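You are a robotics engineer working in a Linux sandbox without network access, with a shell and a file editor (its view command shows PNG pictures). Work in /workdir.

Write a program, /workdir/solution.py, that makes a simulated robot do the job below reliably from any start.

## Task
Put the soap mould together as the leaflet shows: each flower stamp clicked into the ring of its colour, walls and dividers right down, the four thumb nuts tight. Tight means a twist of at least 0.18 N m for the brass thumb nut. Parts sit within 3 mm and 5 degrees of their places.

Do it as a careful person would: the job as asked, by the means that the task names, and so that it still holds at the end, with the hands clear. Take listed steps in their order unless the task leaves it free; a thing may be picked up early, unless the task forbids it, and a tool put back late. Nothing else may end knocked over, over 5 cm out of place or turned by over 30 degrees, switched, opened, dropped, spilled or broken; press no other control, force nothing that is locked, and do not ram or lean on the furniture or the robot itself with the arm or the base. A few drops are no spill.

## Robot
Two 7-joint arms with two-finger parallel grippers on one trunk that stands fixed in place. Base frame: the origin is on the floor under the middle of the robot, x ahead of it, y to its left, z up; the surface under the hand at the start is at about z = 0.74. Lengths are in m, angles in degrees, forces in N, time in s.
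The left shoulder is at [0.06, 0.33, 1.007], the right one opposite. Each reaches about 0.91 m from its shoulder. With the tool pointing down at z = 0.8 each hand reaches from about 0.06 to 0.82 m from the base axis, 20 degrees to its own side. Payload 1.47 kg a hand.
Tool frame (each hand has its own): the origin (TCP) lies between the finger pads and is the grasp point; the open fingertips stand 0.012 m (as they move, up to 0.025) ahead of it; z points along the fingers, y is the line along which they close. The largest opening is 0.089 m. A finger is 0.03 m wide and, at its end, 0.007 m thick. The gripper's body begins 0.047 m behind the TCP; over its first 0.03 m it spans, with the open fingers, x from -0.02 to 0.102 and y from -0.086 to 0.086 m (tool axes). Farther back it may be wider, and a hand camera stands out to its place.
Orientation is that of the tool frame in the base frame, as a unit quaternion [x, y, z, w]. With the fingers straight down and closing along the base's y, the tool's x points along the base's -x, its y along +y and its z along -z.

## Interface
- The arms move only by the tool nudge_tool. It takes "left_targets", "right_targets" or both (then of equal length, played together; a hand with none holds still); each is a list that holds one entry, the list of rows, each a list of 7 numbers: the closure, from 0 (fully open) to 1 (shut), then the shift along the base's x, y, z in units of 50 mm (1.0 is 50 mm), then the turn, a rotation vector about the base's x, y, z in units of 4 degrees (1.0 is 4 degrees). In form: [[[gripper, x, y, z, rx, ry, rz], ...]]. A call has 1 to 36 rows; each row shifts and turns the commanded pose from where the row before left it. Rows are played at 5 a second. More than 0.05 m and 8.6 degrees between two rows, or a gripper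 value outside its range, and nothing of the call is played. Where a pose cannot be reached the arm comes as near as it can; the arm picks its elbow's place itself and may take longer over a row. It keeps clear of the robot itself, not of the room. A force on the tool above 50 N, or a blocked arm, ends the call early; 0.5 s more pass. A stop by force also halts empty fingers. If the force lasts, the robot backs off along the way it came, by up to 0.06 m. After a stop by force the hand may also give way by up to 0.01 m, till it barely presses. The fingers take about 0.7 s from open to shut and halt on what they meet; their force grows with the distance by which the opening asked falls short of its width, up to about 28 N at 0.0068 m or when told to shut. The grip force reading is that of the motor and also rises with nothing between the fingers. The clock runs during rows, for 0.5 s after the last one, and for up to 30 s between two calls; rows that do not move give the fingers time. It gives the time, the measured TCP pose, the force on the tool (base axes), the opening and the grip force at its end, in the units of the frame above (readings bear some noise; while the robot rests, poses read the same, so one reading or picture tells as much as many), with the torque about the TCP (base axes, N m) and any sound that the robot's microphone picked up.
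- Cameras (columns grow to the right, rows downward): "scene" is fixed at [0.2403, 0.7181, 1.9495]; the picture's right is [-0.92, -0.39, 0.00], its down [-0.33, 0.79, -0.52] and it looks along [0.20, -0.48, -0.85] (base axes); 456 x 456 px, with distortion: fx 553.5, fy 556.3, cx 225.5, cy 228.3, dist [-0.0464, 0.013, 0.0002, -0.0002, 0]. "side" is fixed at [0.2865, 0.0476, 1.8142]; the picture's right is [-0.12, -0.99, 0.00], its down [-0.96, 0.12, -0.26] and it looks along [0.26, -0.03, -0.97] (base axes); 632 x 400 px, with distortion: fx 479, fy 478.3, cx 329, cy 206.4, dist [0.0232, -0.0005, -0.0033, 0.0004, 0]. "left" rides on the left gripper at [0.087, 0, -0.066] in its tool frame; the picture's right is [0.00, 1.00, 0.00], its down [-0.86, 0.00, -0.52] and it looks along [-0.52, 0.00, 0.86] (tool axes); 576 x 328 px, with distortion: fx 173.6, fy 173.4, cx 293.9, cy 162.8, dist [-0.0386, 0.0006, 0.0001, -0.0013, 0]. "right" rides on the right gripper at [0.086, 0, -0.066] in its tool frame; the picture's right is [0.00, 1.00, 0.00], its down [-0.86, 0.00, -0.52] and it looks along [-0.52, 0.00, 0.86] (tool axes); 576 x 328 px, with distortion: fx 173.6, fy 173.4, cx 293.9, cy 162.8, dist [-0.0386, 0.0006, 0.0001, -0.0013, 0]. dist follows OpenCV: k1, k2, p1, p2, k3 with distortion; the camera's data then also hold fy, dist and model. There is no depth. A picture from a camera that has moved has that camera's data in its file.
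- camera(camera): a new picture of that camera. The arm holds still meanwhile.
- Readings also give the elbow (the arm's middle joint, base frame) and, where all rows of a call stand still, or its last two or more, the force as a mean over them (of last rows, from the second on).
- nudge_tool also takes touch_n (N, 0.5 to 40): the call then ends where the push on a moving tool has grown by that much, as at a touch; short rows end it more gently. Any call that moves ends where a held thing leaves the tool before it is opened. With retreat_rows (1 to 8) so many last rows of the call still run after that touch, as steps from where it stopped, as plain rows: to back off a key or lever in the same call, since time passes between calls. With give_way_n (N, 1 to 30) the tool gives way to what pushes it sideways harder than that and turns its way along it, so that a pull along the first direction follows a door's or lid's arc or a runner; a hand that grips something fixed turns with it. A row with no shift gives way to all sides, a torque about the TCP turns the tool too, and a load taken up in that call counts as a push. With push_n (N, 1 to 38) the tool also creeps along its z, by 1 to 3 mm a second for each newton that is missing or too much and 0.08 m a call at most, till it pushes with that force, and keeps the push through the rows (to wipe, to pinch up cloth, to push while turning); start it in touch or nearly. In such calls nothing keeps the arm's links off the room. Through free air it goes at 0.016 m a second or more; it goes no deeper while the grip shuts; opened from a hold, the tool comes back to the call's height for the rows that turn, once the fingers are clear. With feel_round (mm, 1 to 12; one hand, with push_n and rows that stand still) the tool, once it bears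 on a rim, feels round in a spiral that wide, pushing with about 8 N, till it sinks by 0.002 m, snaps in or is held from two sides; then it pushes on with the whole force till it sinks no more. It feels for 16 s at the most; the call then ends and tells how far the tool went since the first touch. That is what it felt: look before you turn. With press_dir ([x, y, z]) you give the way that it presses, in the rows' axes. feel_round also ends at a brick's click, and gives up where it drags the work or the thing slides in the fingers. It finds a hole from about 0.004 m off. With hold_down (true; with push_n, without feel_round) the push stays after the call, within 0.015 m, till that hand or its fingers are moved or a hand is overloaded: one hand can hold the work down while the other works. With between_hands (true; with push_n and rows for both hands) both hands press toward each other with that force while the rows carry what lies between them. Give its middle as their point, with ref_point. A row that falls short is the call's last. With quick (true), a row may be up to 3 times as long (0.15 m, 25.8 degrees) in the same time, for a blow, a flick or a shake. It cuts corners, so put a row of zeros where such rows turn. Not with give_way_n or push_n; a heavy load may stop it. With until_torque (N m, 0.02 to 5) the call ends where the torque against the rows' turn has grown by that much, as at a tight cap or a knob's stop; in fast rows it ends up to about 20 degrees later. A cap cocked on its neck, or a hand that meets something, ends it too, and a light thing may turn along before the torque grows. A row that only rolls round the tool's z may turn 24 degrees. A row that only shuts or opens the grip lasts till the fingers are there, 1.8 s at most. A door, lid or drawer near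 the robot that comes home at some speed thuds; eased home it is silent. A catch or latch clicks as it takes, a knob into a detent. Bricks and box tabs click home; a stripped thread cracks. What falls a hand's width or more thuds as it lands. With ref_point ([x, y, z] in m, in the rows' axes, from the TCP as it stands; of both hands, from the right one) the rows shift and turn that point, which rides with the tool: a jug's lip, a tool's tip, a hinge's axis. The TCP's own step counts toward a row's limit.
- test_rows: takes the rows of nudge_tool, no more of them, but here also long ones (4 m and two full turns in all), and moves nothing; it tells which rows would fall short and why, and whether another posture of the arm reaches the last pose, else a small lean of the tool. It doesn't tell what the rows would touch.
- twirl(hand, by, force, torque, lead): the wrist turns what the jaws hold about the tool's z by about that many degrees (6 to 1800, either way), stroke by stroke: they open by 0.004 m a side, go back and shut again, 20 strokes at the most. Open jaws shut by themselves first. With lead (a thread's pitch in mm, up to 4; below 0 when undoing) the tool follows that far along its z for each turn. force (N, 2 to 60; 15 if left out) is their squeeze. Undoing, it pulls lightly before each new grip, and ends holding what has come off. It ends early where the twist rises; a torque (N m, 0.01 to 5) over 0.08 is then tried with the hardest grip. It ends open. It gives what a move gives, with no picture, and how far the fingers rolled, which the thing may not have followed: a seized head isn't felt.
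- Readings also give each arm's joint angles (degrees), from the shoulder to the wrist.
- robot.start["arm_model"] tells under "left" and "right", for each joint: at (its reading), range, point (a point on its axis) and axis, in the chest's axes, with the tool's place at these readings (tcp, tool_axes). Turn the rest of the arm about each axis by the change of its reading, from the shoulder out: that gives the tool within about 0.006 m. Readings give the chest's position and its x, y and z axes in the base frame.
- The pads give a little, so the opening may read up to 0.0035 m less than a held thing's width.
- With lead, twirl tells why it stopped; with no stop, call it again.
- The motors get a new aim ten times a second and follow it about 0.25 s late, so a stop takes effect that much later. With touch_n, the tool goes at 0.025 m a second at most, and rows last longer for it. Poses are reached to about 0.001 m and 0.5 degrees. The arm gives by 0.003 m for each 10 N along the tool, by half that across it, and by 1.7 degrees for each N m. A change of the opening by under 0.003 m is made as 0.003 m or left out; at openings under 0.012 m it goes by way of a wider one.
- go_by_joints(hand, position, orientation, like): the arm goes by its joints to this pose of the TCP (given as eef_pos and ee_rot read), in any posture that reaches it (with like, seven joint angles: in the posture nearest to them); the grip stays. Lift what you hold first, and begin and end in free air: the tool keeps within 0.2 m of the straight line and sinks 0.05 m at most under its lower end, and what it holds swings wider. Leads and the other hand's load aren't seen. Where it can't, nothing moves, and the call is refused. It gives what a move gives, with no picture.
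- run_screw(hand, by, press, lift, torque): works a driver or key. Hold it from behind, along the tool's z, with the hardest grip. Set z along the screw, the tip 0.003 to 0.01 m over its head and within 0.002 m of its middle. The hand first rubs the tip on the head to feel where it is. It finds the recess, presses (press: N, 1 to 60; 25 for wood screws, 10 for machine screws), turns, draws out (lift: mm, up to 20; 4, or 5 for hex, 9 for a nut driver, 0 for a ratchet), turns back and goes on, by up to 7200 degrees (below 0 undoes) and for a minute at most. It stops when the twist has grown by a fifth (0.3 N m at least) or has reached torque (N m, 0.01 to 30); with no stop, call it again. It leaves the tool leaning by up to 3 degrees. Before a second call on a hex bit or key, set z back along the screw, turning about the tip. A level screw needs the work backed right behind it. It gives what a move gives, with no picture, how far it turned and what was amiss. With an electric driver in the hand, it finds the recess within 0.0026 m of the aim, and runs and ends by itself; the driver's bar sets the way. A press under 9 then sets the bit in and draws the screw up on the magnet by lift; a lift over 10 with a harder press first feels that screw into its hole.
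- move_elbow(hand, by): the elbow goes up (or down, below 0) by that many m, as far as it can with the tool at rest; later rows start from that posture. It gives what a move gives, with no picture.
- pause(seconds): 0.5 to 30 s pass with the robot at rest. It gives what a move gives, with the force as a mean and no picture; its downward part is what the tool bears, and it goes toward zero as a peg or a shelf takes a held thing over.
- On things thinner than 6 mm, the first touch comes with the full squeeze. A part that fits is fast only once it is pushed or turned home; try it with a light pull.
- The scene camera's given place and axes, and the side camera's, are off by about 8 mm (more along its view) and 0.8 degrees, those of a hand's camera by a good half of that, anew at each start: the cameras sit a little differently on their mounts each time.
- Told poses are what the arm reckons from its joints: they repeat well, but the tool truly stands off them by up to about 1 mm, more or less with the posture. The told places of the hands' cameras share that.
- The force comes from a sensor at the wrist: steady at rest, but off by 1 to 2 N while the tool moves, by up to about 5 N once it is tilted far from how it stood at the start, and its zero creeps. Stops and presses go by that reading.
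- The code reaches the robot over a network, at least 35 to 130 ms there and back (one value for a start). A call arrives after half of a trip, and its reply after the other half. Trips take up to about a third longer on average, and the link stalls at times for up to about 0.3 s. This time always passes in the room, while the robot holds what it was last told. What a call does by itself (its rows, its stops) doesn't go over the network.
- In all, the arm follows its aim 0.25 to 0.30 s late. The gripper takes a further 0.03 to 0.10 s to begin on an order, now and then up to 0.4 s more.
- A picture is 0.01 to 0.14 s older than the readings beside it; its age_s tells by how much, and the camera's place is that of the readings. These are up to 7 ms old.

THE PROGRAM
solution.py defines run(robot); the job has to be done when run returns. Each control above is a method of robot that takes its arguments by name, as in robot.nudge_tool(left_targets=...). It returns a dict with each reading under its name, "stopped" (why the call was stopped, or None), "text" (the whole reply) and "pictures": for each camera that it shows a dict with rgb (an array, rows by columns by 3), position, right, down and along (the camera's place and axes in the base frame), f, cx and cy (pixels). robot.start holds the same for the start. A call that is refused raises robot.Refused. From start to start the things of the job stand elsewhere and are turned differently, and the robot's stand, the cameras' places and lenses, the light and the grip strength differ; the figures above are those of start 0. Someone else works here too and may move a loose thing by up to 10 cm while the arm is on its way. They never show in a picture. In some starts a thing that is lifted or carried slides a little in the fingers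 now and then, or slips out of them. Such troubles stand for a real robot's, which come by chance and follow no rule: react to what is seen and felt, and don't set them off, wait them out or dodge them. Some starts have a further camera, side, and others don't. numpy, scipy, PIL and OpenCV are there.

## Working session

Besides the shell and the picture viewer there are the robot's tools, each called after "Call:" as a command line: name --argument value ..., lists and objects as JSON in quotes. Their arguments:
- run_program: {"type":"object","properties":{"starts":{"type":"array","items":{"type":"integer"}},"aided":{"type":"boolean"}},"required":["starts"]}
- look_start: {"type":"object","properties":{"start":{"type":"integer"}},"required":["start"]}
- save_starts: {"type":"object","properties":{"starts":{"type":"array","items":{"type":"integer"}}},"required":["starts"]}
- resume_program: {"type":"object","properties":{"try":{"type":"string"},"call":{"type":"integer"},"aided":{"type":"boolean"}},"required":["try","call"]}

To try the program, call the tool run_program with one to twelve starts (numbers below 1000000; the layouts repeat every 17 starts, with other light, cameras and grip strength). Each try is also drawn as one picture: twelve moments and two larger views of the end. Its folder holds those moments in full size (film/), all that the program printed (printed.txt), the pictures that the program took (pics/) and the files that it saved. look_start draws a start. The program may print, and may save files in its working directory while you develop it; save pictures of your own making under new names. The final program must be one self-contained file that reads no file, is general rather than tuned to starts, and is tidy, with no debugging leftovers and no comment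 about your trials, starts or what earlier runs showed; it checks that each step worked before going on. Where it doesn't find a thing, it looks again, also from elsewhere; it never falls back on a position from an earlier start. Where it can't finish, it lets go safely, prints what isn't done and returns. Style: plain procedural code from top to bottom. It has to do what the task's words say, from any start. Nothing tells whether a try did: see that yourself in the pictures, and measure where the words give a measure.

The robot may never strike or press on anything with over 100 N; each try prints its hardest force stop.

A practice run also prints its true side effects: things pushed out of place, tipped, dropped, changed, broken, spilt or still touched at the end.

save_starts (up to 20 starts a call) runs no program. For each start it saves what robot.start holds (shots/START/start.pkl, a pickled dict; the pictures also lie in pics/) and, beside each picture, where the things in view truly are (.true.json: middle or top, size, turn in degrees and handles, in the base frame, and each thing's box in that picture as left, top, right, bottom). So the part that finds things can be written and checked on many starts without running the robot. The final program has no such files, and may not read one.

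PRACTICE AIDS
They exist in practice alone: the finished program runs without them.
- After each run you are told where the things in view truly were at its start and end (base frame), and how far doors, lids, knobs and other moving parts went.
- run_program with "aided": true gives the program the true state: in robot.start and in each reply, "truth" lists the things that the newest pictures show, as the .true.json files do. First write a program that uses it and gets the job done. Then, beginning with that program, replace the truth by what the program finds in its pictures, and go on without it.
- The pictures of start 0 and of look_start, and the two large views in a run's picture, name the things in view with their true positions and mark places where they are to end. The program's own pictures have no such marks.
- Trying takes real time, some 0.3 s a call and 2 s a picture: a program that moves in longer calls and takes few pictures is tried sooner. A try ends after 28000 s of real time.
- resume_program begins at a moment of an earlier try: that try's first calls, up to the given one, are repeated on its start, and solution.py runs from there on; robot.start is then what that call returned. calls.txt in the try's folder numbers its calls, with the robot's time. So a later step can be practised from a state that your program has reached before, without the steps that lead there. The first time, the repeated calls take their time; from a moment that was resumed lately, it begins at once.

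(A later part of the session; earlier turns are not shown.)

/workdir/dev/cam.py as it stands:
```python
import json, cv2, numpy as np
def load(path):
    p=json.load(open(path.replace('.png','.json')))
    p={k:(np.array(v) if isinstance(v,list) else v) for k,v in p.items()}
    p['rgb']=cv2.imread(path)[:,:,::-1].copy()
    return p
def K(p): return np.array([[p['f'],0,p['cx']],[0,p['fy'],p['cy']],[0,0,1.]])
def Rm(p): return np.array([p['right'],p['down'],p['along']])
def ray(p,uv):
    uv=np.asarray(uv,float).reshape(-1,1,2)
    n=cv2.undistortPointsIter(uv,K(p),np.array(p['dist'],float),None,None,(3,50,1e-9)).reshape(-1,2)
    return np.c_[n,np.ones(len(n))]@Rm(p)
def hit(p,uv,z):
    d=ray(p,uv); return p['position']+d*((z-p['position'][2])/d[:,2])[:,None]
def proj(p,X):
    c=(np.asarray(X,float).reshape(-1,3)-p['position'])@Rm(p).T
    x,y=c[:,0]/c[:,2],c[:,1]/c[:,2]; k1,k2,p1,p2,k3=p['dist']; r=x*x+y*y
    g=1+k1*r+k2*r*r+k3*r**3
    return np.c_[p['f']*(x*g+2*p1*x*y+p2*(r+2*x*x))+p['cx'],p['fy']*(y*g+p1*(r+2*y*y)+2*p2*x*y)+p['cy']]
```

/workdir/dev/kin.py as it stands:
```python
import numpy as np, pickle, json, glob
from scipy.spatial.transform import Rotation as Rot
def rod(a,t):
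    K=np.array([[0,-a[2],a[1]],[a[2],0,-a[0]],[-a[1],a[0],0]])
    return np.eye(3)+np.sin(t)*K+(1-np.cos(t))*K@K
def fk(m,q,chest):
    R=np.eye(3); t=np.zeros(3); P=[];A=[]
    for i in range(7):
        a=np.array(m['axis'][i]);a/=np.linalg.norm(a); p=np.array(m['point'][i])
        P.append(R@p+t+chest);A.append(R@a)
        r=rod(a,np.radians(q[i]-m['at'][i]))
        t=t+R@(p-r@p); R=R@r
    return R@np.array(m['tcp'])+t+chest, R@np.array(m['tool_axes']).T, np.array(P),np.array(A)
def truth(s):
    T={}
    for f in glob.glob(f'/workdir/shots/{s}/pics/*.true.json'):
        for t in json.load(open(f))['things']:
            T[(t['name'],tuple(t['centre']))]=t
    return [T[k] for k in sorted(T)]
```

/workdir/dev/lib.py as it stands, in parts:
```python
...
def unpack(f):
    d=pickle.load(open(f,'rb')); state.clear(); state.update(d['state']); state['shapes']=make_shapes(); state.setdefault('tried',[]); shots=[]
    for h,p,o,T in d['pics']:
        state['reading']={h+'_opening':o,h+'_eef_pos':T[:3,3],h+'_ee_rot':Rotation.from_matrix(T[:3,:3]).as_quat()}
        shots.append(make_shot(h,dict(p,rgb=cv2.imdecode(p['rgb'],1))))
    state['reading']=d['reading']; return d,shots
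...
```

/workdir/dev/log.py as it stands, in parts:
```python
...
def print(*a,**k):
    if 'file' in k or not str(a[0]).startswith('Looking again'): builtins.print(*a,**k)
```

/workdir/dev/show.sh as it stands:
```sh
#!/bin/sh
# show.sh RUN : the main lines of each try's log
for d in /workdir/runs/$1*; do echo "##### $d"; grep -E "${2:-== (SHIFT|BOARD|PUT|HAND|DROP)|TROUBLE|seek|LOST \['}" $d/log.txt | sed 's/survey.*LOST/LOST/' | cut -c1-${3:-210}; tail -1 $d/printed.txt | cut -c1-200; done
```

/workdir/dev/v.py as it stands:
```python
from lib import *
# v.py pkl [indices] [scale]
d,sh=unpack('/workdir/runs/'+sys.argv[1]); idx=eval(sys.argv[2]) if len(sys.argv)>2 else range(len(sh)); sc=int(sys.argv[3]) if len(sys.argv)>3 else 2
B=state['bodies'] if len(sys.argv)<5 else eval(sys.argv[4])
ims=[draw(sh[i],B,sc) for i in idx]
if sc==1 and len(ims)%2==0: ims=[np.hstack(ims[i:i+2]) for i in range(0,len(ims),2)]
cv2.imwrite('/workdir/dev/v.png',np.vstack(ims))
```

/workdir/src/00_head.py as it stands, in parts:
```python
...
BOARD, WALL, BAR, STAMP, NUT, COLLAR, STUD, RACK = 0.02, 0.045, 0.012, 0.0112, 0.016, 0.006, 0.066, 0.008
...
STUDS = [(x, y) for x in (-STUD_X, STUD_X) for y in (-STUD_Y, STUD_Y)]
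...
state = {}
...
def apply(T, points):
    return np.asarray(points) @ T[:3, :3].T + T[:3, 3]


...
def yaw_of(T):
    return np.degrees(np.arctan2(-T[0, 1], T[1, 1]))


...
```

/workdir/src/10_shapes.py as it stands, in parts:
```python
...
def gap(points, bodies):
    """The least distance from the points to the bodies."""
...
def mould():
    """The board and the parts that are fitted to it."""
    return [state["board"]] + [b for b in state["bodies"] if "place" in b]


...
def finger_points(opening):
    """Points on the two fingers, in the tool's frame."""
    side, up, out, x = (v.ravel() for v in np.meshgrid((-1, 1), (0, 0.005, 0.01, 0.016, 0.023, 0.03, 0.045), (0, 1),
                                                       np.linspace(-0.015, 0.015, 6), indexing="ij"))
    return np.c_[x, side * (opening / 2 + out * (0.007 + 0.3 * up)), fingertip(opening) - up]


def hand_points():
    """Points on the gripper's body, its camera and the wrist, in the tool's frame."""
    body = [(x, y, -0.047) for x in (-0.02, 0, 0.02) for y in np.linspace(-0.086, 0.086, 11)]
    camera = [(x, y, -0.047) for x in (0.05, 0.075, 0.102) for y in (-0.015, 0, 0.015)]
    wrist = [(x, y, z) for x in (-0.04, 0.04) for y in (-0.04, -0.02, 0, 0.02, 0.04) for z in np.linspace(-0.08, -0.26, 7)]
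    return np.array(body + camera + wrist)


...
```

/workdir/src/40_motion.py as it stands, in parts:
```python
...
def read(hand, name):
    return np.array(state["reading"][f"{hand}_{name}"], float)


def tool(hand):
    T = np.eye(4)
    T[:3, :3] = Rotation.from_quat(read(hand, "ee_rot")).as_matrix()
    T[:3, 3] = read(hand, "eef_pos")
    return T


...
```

```bash
cd /workdir/dev; cat > t_stop.py <<'E'
from lib import *
def P(T): return '(%.1f %.1f %.1f y%.1f)'%(*(T[:3,3]*1000),yaw_of(T))
for f in sys.argv[1:]:
    d,sh=unpack('/workdir/runs/'+f); h=sh[-1]['hand']; T=tool(h); o=float(read(h,'opening'))
    print(f,h,P(T),'z axis',T[:3,2],'x axis',T[:3,0],'F',read(h,'wrist_force'),'M',read(h,'moment'),'tool F',read(h,'wrist_force')@T[:3,:3],'M',read(h,'moment')@T[:3,:3])
    F,M=read(h,'wrist_force')@T[:3,:3],read(h,'moment')@T[:3,:3]
    print('  line of action point',np.cross(F,M)/(F@F)*1000,'dir',F/norm(F))
    print('  goal',P(state['tried'][-1]),'board',P(state['board']['pose']))
    for name,pts in (('fing',finger_points(o)),('hand',hand_points())):
        print('  ',name,sorted([(round(gap(apply(T,pts),[b])*1000,1),b['kind']) for b in state['bodies']])[:3])
E
python3 t_stop.py 027_start140/trouble{206,238,334}.pkl 027_start151/trouble{266,296,357}.pkl 027_start148/trouble{529,566}.pkl; python3 v.py 027_start151/trouble266.pkl "[2]" 2
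```

```text
027_start140/trouble206.pkl left (556.8 243.9 798.3 y-81.6) z axis [-0.07  0.46 -0.88] x axis [-0.13  0.87  0.47] F [-0.8  1.4  0.6] M [-0.1  -0.05  0.03] tool F [ 1.61 -0.59  0.18] M [-0.02 -0.11 -0.04]
  line of action point [ 14.75  22.02 -61.12] dir [ 0.93 -0.34  0.1 ]
  goal (557.2 243.2 772.5 y-82.1) board (520.6 95.8 760.1 y98.0)
   fing [(np.float64(5.7), 'board'), (np.float64(14.5), 'stamp'), (np.float64(66.4), 'long divider')]
   hand [(np.float64(5.2), 'board'), (np.float64(65.1), 'stamp'), (np.float64(94.9), 'long divider')]
027_start140/trouble238.pkl left (556.7 244.0 799.0 y-82.1) z axis [-0.06  0.47 -0.88] x axis [-0.12  0.87  0.47] F [-0.6  1.4  0.3] M [-0.1  -0.04  0.02] tool F [ 1.44 -0.4   0.43] M [-0.01 -0.1  -0.03]
  line of action point [ 23.53  15.48 -64.56] dir [ 0.93 -0.26  0.28]
  goal (557.1 242.9 772.4 y-81.3) board (520.6 95.7 760.1 y98.0)
   fing [(np.float64(5.6), 'board'), (np.float64(15.0), 'stamp'), (np.float64(66.0), 'long divider')]
   hand [(np.float64(5.8), 'board'), (np.float64(65.5), 'stamp'), (np.float64(95.6), 'long divider')]
027_start140/trouble334.pkl left (557.8 244.1 800.1 y-83.6) z axis [-0.05  0.47 -0.88] x axis [-0.1   0.88  0.47] F [-0.5  2.1 -0.6] M [-0.04 -0.03  0.04] tool F [ 1.6  -0.26  1.54] M [-0.   -0.04 -0.05]
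  line of action point [ 15.69  14.08 -13.93] dir [ 0.72 -0.12  0.69]
  goal (557.2 242.9 772.6 y-84.7) board (520.6 95.7 760.1 y98.0)
   fing [(np.float64(4.8), 'board'), (np.float64(14.9), 'stamp'), (np.float64(65.1), 'long divider')]
   hand [(np.float64(7.1), 'board'), (np.float64(66.3), 'stamp'), (np.float64(96.9), 'long divider')]
027_start151/trouble266.pkl left (669.4 144.9 791.4 y74.2) z axis [ 0.09  0.32 -0.94] x axis [-0.26 -0.91 -0.34] F [ 0.  -0.2  0.7] M [0.08 0.04 0.02] tool F [-0.06 -0.06 -0.72] M [-0.06 -0.07  0.  ]
  line of action point [-90.37  86.91   0.27] dir [-0.08 -0.08 -0.99]
  goal (668.7 144.9 771.8 y74.1) board (571.2 9.9 759.9 y77.8)
   fing [(np.float64(15.7), 'board'), (np.float64(18.0), 'stamp'), (np.float64(120.2), 'cross divider')]
   hand [(np.float64(7.0), 'board'), (np.float64(78.0), 'stamp'), (np.float64(113.5), 'side wall')]
027_start151/trouble296.pkl left (669.3 144.8 786.8 y89.1) z axis [ 0.    0.34 -0.94] x axis [-0.02 -0.94 -0.34] F [-0.3 -0.6 -0.1] M [ 0.12 -0.07 -0.02] tool F [ 0.6   0.29 -0.11] M [ 0.07 -0.12 -0.  ]
  line of action point [ -31.8   -11.22 -203.44] dir [ 0.89  0.43 -0.16]
  goal (668.5 145.0 772.0 y89.1) board (571.1 10.0 759.8 y77.8)
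   fing [(np.float64(9.4), 'board'), (np.float64(14.9), 'stamp'), (np.float64(126.4), 'cross divider')]
   hand [(np.float64(10.3), 'board'), (np.float64(73.4), 'stamp'), (np.float64(117.0), 'side wall')]
027_start151/trouble357.pkl left (669.4 145.8 779.9 y89.4) z axis [ 0.01  0.33 -0.94] x axis [-0.01 -0.94 -0.33] F [-0.5 -0.3 -0.6] M [ 0.13 -0.05 -0.02] tool F [0.49 0.5  0.46] M [ 0.05 -0.13  0.  ]
  line of action point [  88.11   32.1  -128.62] dir [0.58 0.6  0.55]
  goal (668.8 144.9 771.9 y89.1) board (571.1 9.9 759.9 y77.7)
   fing [(np.float64(7.7), 'board'), (np.float64(11.7), 'stamp'), (np.float64(125.7), 'cross divider')]
   hand [(np.float64(10.6), 'board'), (np.float64(66.7), 'stamp'), (np.float64(113.0), 'side wall')]
027_start148/trouble529.pkl left (625.9 -159.3 780.9 y13.2) z axis [ 0.18 -0.   -0.98] x axis [-0.96 -0.23 -0.17] F [-0.3 -1.1 -0.3] M [ 0.14 -0.08  0.01] tool F [ 0.59 -0.99  0.25] M [-0.12 -0.11  0.02]
  line of action point [   8.67  -27.22 -130.4 ] dir [ 0.5  -0.84  0.21]
  goal (625.9 -159.6 768.9 y13.3) board (564.2 -23.6 760.1 y19.2)
   fing [(np.float64(4.0), 'end wall'), (np.float64(4.3), 'side wall'), (np.float64(9.6), 'board')]
   hand [(np.float64(15.8), 'side wall'), (np.float64(32.8), 'board'), (np.float64(41.0), 'end wall')]
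027_start148/trouble566.pkl left (611.6 -163.3 782.2 y13.4) z axis [ 0.18 -0.01 -0.98] x axis [-0.96 -0.24 -0.17] F [-0.5 -1.2  0.7] M [ 0.17 -0.03  0.04] tool F [ 0.64 -1.08 -0.77] M [-0.16 -0.07 -0.01]
  line of action point [ -20.74   59.91 -101.45] dir [ 0.43 -0.73 -0.52]
  goal (611.4 -163.4 768.9 y13.2) board (564.2 -23.5 760.0 y19.2)
   fing [(np.float64(3.4), 'side wall'), (np.float64(4.7), 'end wall'), (np.float64(8.9), 'end wall')]
   hand [(np.float64(16.9), 'side wall'), (np.float64(28.9), 'board'), (np.float64(42.2), 'end wall')]
```

View /workdir/dev/v.png

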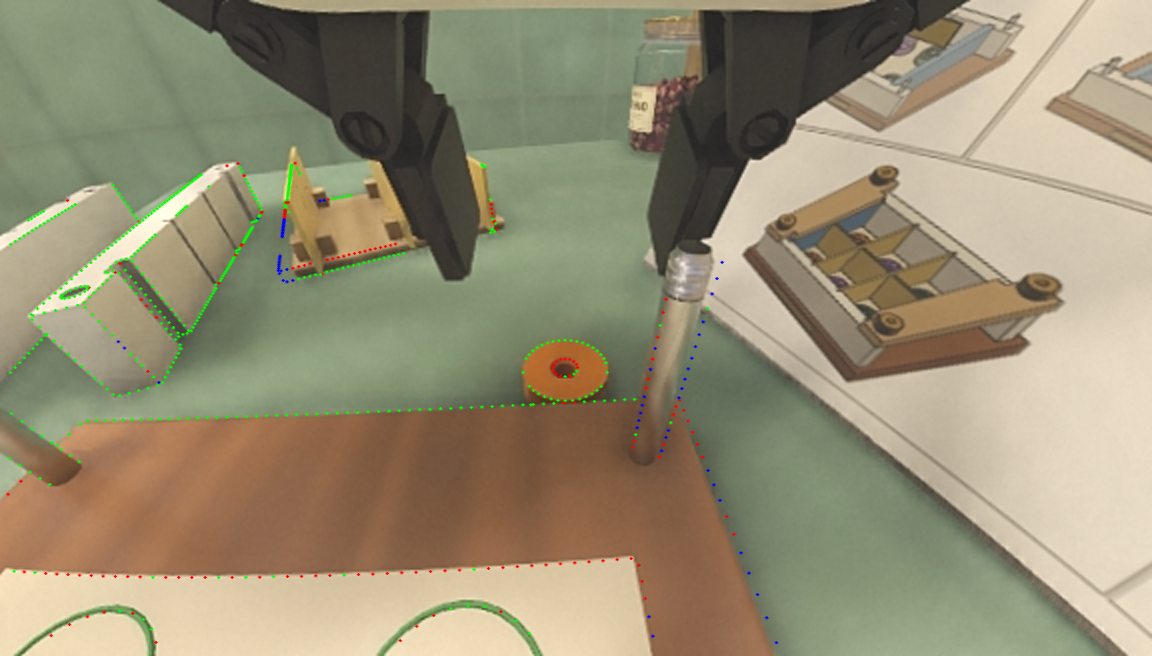

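```bash
cd /workdir/dev; cat > t_stop.py <<'E'
from lib import *
def P(T): return '(%.1f %.1f %.1f y%.1f)'%(*(T[:3,3]*1000),yaw_of(T))
for f in sys.argv[1:]:
    d,sh=unpack(f); h=sh[-1]['hand']; T=tool(h); o=float(read(h,'opening'))
    tops=apply(inv(T)@state['board']['pose'],[(x,y,STUD) for x,y in STUDS]); i=norm(tops-(0,0,-.04),axis=1).argmin()
    print(f[-30:],'o%.0f'%(o*1000),'stud top in tool',tops[i]*1000,'up',T[2,:3], 'to go %.0f'%(1000*(T[2,3]-state['tried'][-1][2,3])))
    for b in mould()[1:]:
        if b['kind']=='side wall':
            p=apply(inv(T)@b['pose'],[(x,y,WALL) for x in np.linspace(-.122,.122,200) for y in (-.009,.009)]); p=p[np.abs(p[:,0])<.001]
            if len(p) and np.abs(p[:,1]).min()<.1: print('     wall top edge',p[np.abs(p[:,1]).argmin()]*1000)
E
python3 t_stop.py ../runs/027_start140/trouble*.pkl ../runs/027_start151/trouble*.pkl ../runs/027_start148/trouble{4,5,6}*.pkl; python3 v.py 027_start148/trouble529.pkl "[2]" 2
```

```text
ns/027_start140/trouble108.pkl o57 stud top in tool [-17.04  30.43 -40.24] up [ 0.47  0.01 -0.89] to go 25
ns/027_start140/trouble141.pkl o58 stud top in tool [-17.17  31.61 -40.49] up [ 0.46  0.01 -0.89] to go 25
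ns/027_start140/trouble173.pkl o58 stud top in tool [-17.15  29.46 -39.96] up [ 0.47  0.   -0.88] to go 26
ns/027_start140/trouble206.pkl o58 stud top in tool [-16.84  30.62 -40.51] up [ 0.47 -0.   -0.88] to go 26
ns/027_start140/trouble238.pkl o58 stud top in tool [-16.99  31.19 -39.71] up [ 0.47  0.   -0.88] to go 27
ns/027_start140/trouble269.pkl o58 stud top in tool [-16.74  29.78 -39.15] up [ 0.47  0.01 -0.88] to go 26
ns/027_start140/trouble302.pkl o58 stud top in tool [-17.1   29.95 -39.72] up [ 0.47  0.01 -0.88] to go 26
ns/027_start140/trouble334.pkl o58 stud top in tool [-16.71  31.01 -38.39] up [ 0.47  0.   -0.88] to go 28
uns/027_start140/trouble75.pkl o0 stud top in tool [ 18.47 -38.38  60.95] up [ 0.87  0.   -0.5 ] to go 74
ns/027_start151/trouble143.pkl o58 stud top in tool [ 28.04 -22.08 -46.59] up [-0.34 -0.   -0.94] to go 19
ns/027_start151/trouble174.pkl o58 stud top in tool [ 28.79 -23.33 -47.1 ] up [-0.33 -0.   -0.94] to go 19
ns/027_start151/trouble204.pkl o58 stud top in tool [ 28.76 -22.89 -46.97] up [-0.34  0.   -0.94] to go 20
ns/027_start151/trouble234.pkl o58 stud top in tool [ 31.51  -9.85 -62.71] up [-0.33 -0.   -0.94] to go 5
ns/027_start151/trouble266.pkl o58 stud top in tool [ 29.12 -22.93 -47.06] up [-0.34 -0.   -0.94] to go 20
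ns/027_start151/trouble296.pkl o58 stud top in tool [ 31.56 -10.85 -52.84] up [-0.34  0.   -0.94] to go 15
ns/027_start151/trouble327.pkl o58 stud top in tool [ 29.76 -22.72 -47.24] up [-0.34  0.   -0.94] to go 19
ns/027_start151/trouble357.pkl o58 stud top in tool [ 30.61 -11.09 -59.54] up [-0.33 -0.01 -0.94] to go 8
uns/027_start151/trouble77.pkl o0 stud top in tool [37.99 52.21 92.8 ] up [ 0.87  0.   -0.5 ] to go 73
ns/027_start148/trouble416.pkl o50 stud top in tool [102.14  46.9  -65.81] up [-0.18 -0.05 -0.98] to go 13
     wall top edge [  0.76  50.31 -26.39]
ns/027_start148/trouble454.pkl o50 stud top in tool [-95.81  68.51 -33.19] up [-0.17 -0.05 -0.98] to go 11
     wall top edge [  0.11  51.86 -27.7 ]
ns/027_start148/trouble491.pkl o50 stud top in tool [103.21  46.05 -64.1 ] up [-0.17 -0.05 -0.98] to go 14
     wall top edge [  0.46  49.09 -24.86]
ns/027_start148/trouble529.pkl o50 stud top in tool [-94.41  68.49 -32.58] up [-0.17 -0.04 -0.98] to go 12
     wall top edge [  0.17  51.17 -26.97]
ns/027_start148/trouble566.pkl o50 stud top in tool [102.59  46.85 -65.15] up [-0.17 -0.05 -0.98] to go 13
     wall top edge [ -0.06  50.3  -25.7 ]
ns/027_start148/trouble603.pkl o50 stud top in tool [-94.37  67.01 -31.36] up [-0.18 -0.05 -0.98] to go 13
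     wall top edge [  0.37  50.4  -26.31]
ns/027_start148/trouble640.pkl o50 stud top in tool [101.82  47.35 -65.53] up [-0.17 -0.05 -0.98] to go 13
     wall top edge [  0.29  50.46 -26.49]
```

View /workdir/dev/v.png

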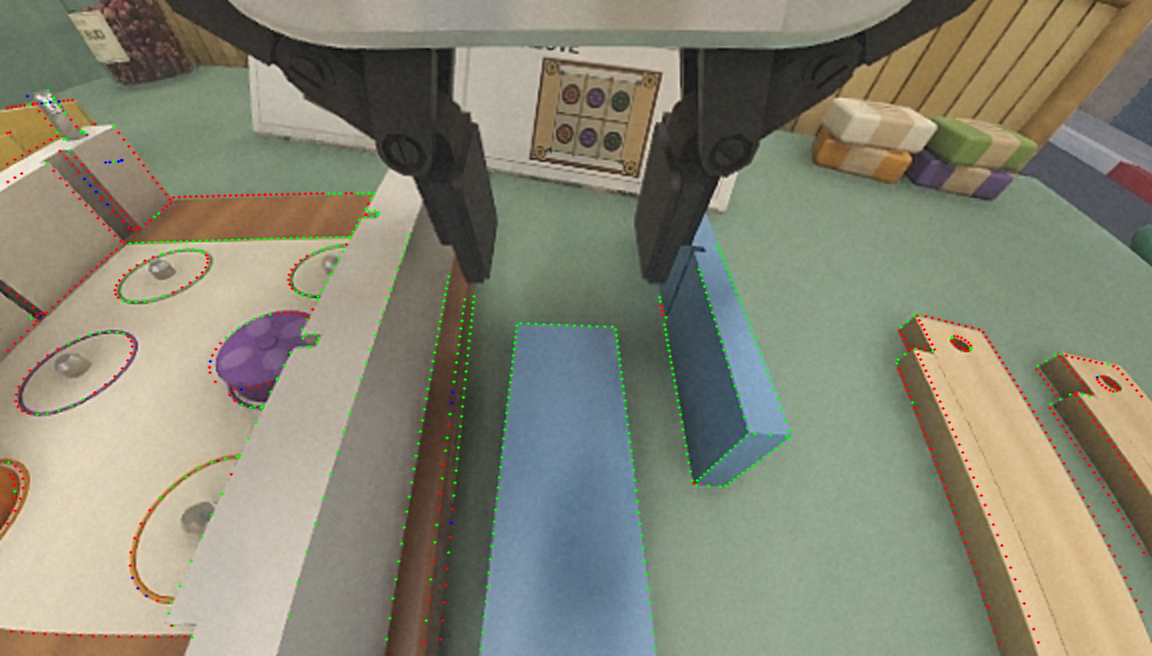

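```bash
cd /workdir/dev; for s in 142 144; do ./show.sh 027_start$s "== (SHIFT|BOARD|PUT|HAND|DROP|FIT)|TROUBLE|seek|! nudge" 200 | tail -22 | head -16; done; ls ../runs/027_start142/round* ../runs/027_start144/round* | sort -V | tr '\n' ' '
```

```text
#594 t1227 == FIT end wall blu @[ 622 -221  763] [4 0 0] -> (538.1 -109.6 760.1 y2.5) right c1.3 g(0.0 0.0 47.0 y180.0) tilt0 o36
#633 t1281 == FIT end wall blu @[ 723 -169  763] [9 0 0] -> (530.9 64.3 760.2 y-177.5) right c0.6 g(0.0 0.0 47.0 y180.0) tilt0 o36
#669 t1330 == FIT long divider yel @[630 280 771] [80  0  0] -> (534.4 -22.7 760.1 y92.6) left c0.0 g(0.0 0.0 50.0 y-0.0) tilt0 o27
#679 t1356 == DROP long divider 0.00
#681 t1359 TROUBLE dropped ['fit_part', 'insert', 'travel', 'move', 'play']
#709 t1428    seek True long divider yel @[607 284 761] [  79    0 -101] 0.96/604 cpu5
#709 t1428 == FIT long divider yel @[607 284 761] [  79    0 -101] -> (534.2 -22.7 760.3 y-87.5) right c17.2 g(0.0 0.0 50.0 y-0.0) tilt0 o27 <= left c12.2 g(-60.0 -16.7 23.3 y-0.0) tilt87 o69
#715 t1450 == HAND OVER
#758 t1521 == FIT cross divider yel @[687 270 770] [80  0  0] -> (533.4 4.8 760.8 y-177.5) left c0.0 g(-27.0 0.0 50.0 y-0.0) tilt0 o27
#767 t1544 == DROP cross divider 0.33
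#769 t1549 TROUBLE dropped ['fit_part', 'insert', 'travel', 'move', 'play']
#797 t1617    seek True cross divider yel @[580 219 746] [95  0 78] 0.97/571 cpu6
#797 t1617 == SHIFT nut yel @[580 322 748] [0 0 0] -> nut yel @[540 360 748] [0 0 0] left c1.5 g(-2.6 9.7 29.0 y105.0) tilt0 o49
#832 t1688 TROUBLE a cross divider cannot be taken ['run', 'assemble', 'step', 'advance']
#861 t1768 TROUBLE a cross divider cannot be taken ['run', 'assemble', 'step', 'advance']
#889 t1847 TROUBLE a cross divider cannot be taken ['run', 'assemble', 'step', 'advance']
#216 t442 == DROP stamp 0.56
#218 t448 TROUBLE dropped ['fit_part', 'insert', 'travel', 'move', 'play']
#245 t507    seek True stamp gre @[504 -33 766] [13  0  0] 1.00/207 cpu6
#245 t507 == SHIFT stamp gre @[504 -33 766] [13  0  0] -> stamp gre @[ 540 -120  746] [13  0  0] left c2.0 g(-2.5 -4.3 26.5 y60.0) tilt0 o58
#268 t546 == FIT stamp gre @[ 540 -120  745] [13  0  0] -> (490.4 -11.5 759.9 y66.0) right c0.0 g(0.0 0.0 26.5 y120.0) tilt0 o58
#300 t593    ! nudge_tool (490.2 -11.2 797.3 y-174.4) o0.0 heard: snap
#303 t596 == FIT side wall whi @[541 406 763] [92  0  0] -> (531.1 120.7 760.3 y-174.1) left c0.0 g(0.0 0.0 47.0 y-0.0) tilt0 o42
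#311 t614 == DROP side wall 0.73
#312 t619    ! nudge_tool (530.1 120.1 892.1 y-174.2) o62.1 heard: thud
#313 t621 TROUBLE dropped ['fit_part', 'insert', 'travel', 'move', 'play']
#341 t682    seek True side wall whi @[538 165 749] [-173    0   90] 0.90/861 cpu23
#341 t682 == SHIFT side wall whi @[480 307 763] [-83   0   0] -> side wall whi @[520 360 762] [-83   0   0] left c0.0 g(0.0 0.0 47.0 y180.0) tilt0 o42
#364 t742 == SHIFT long divider yel @[645 276 771] [103   0   0] -> long divider yel @[640 440 762] [43  0  0] left c0.0 g(0.0 0.0 50.0 y180.0) tilt0 o27
#387 t794 TROUBLE a side wall cannot be taken ['run', 'assemble', 'step', 'advance']
#413 t859 TROUBLE a side wall cannot be taken ['run', 'assemble', 'step', 'advance']
#440 t930 TROUBLE a side wall cannot be taken ['run', 'assemble', 'step', 'advance']
../runs/027_start142/round103.pkl ../runs/027_start142/round184.pkl ../runs/027_start142/round218.pkl ../runs/027_start142/round233.pkl ../runs/027_start142/round270.pkl ../runs/027_start142/round342.pkl ../runs/027_start142/round416.pkl ../runs/027_start142/round468.pkl ../runs/027_start142/round594.pkl ../runs/027_start142/round709.pkl ../runs/027_start142/round797.pkl ../runs/027_start142/round832.pkl ../runs/027_start142/round861.pkl ../runs/027_start142/round889.pkl ../runs/027_start142/round918.pkl ../runs/027_start142/round947.pkl ../runs/027_start142/round975.pkl ../runs/027_start142/round1003.pkl ../runs/027_start142/round1031.pkl ../runs/027_start144/round175.pkl ../runs/027_start144/round245.pkl ../runs/027_start144/round341.pkl ../runs/027_start144/round413.pkl ../runs/027_start144/round440.pkl ../runs/027_start144/round468.pkl ../runs/027_start144/round496.pkl ../runs/027_start144/round523.pkl ../runs/027_start144/round551.pkl ../runs/027_start144/round579.pkl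 
```

```bash
cd /workdir/dev; python3 v.py 027_start142/round861.pkl "[0,2,3,5]" 1; cp v.png v1.png; python3 v.py 027_start144/round413.pkl "[0,3]" 1; python3 -c "
import cv2,numpy as np
cv2.imwrite('v.png',np.vstack([cv2.imread('v1.png'),cv2.imread('v.png')]))"
```

```text
(no output)
```

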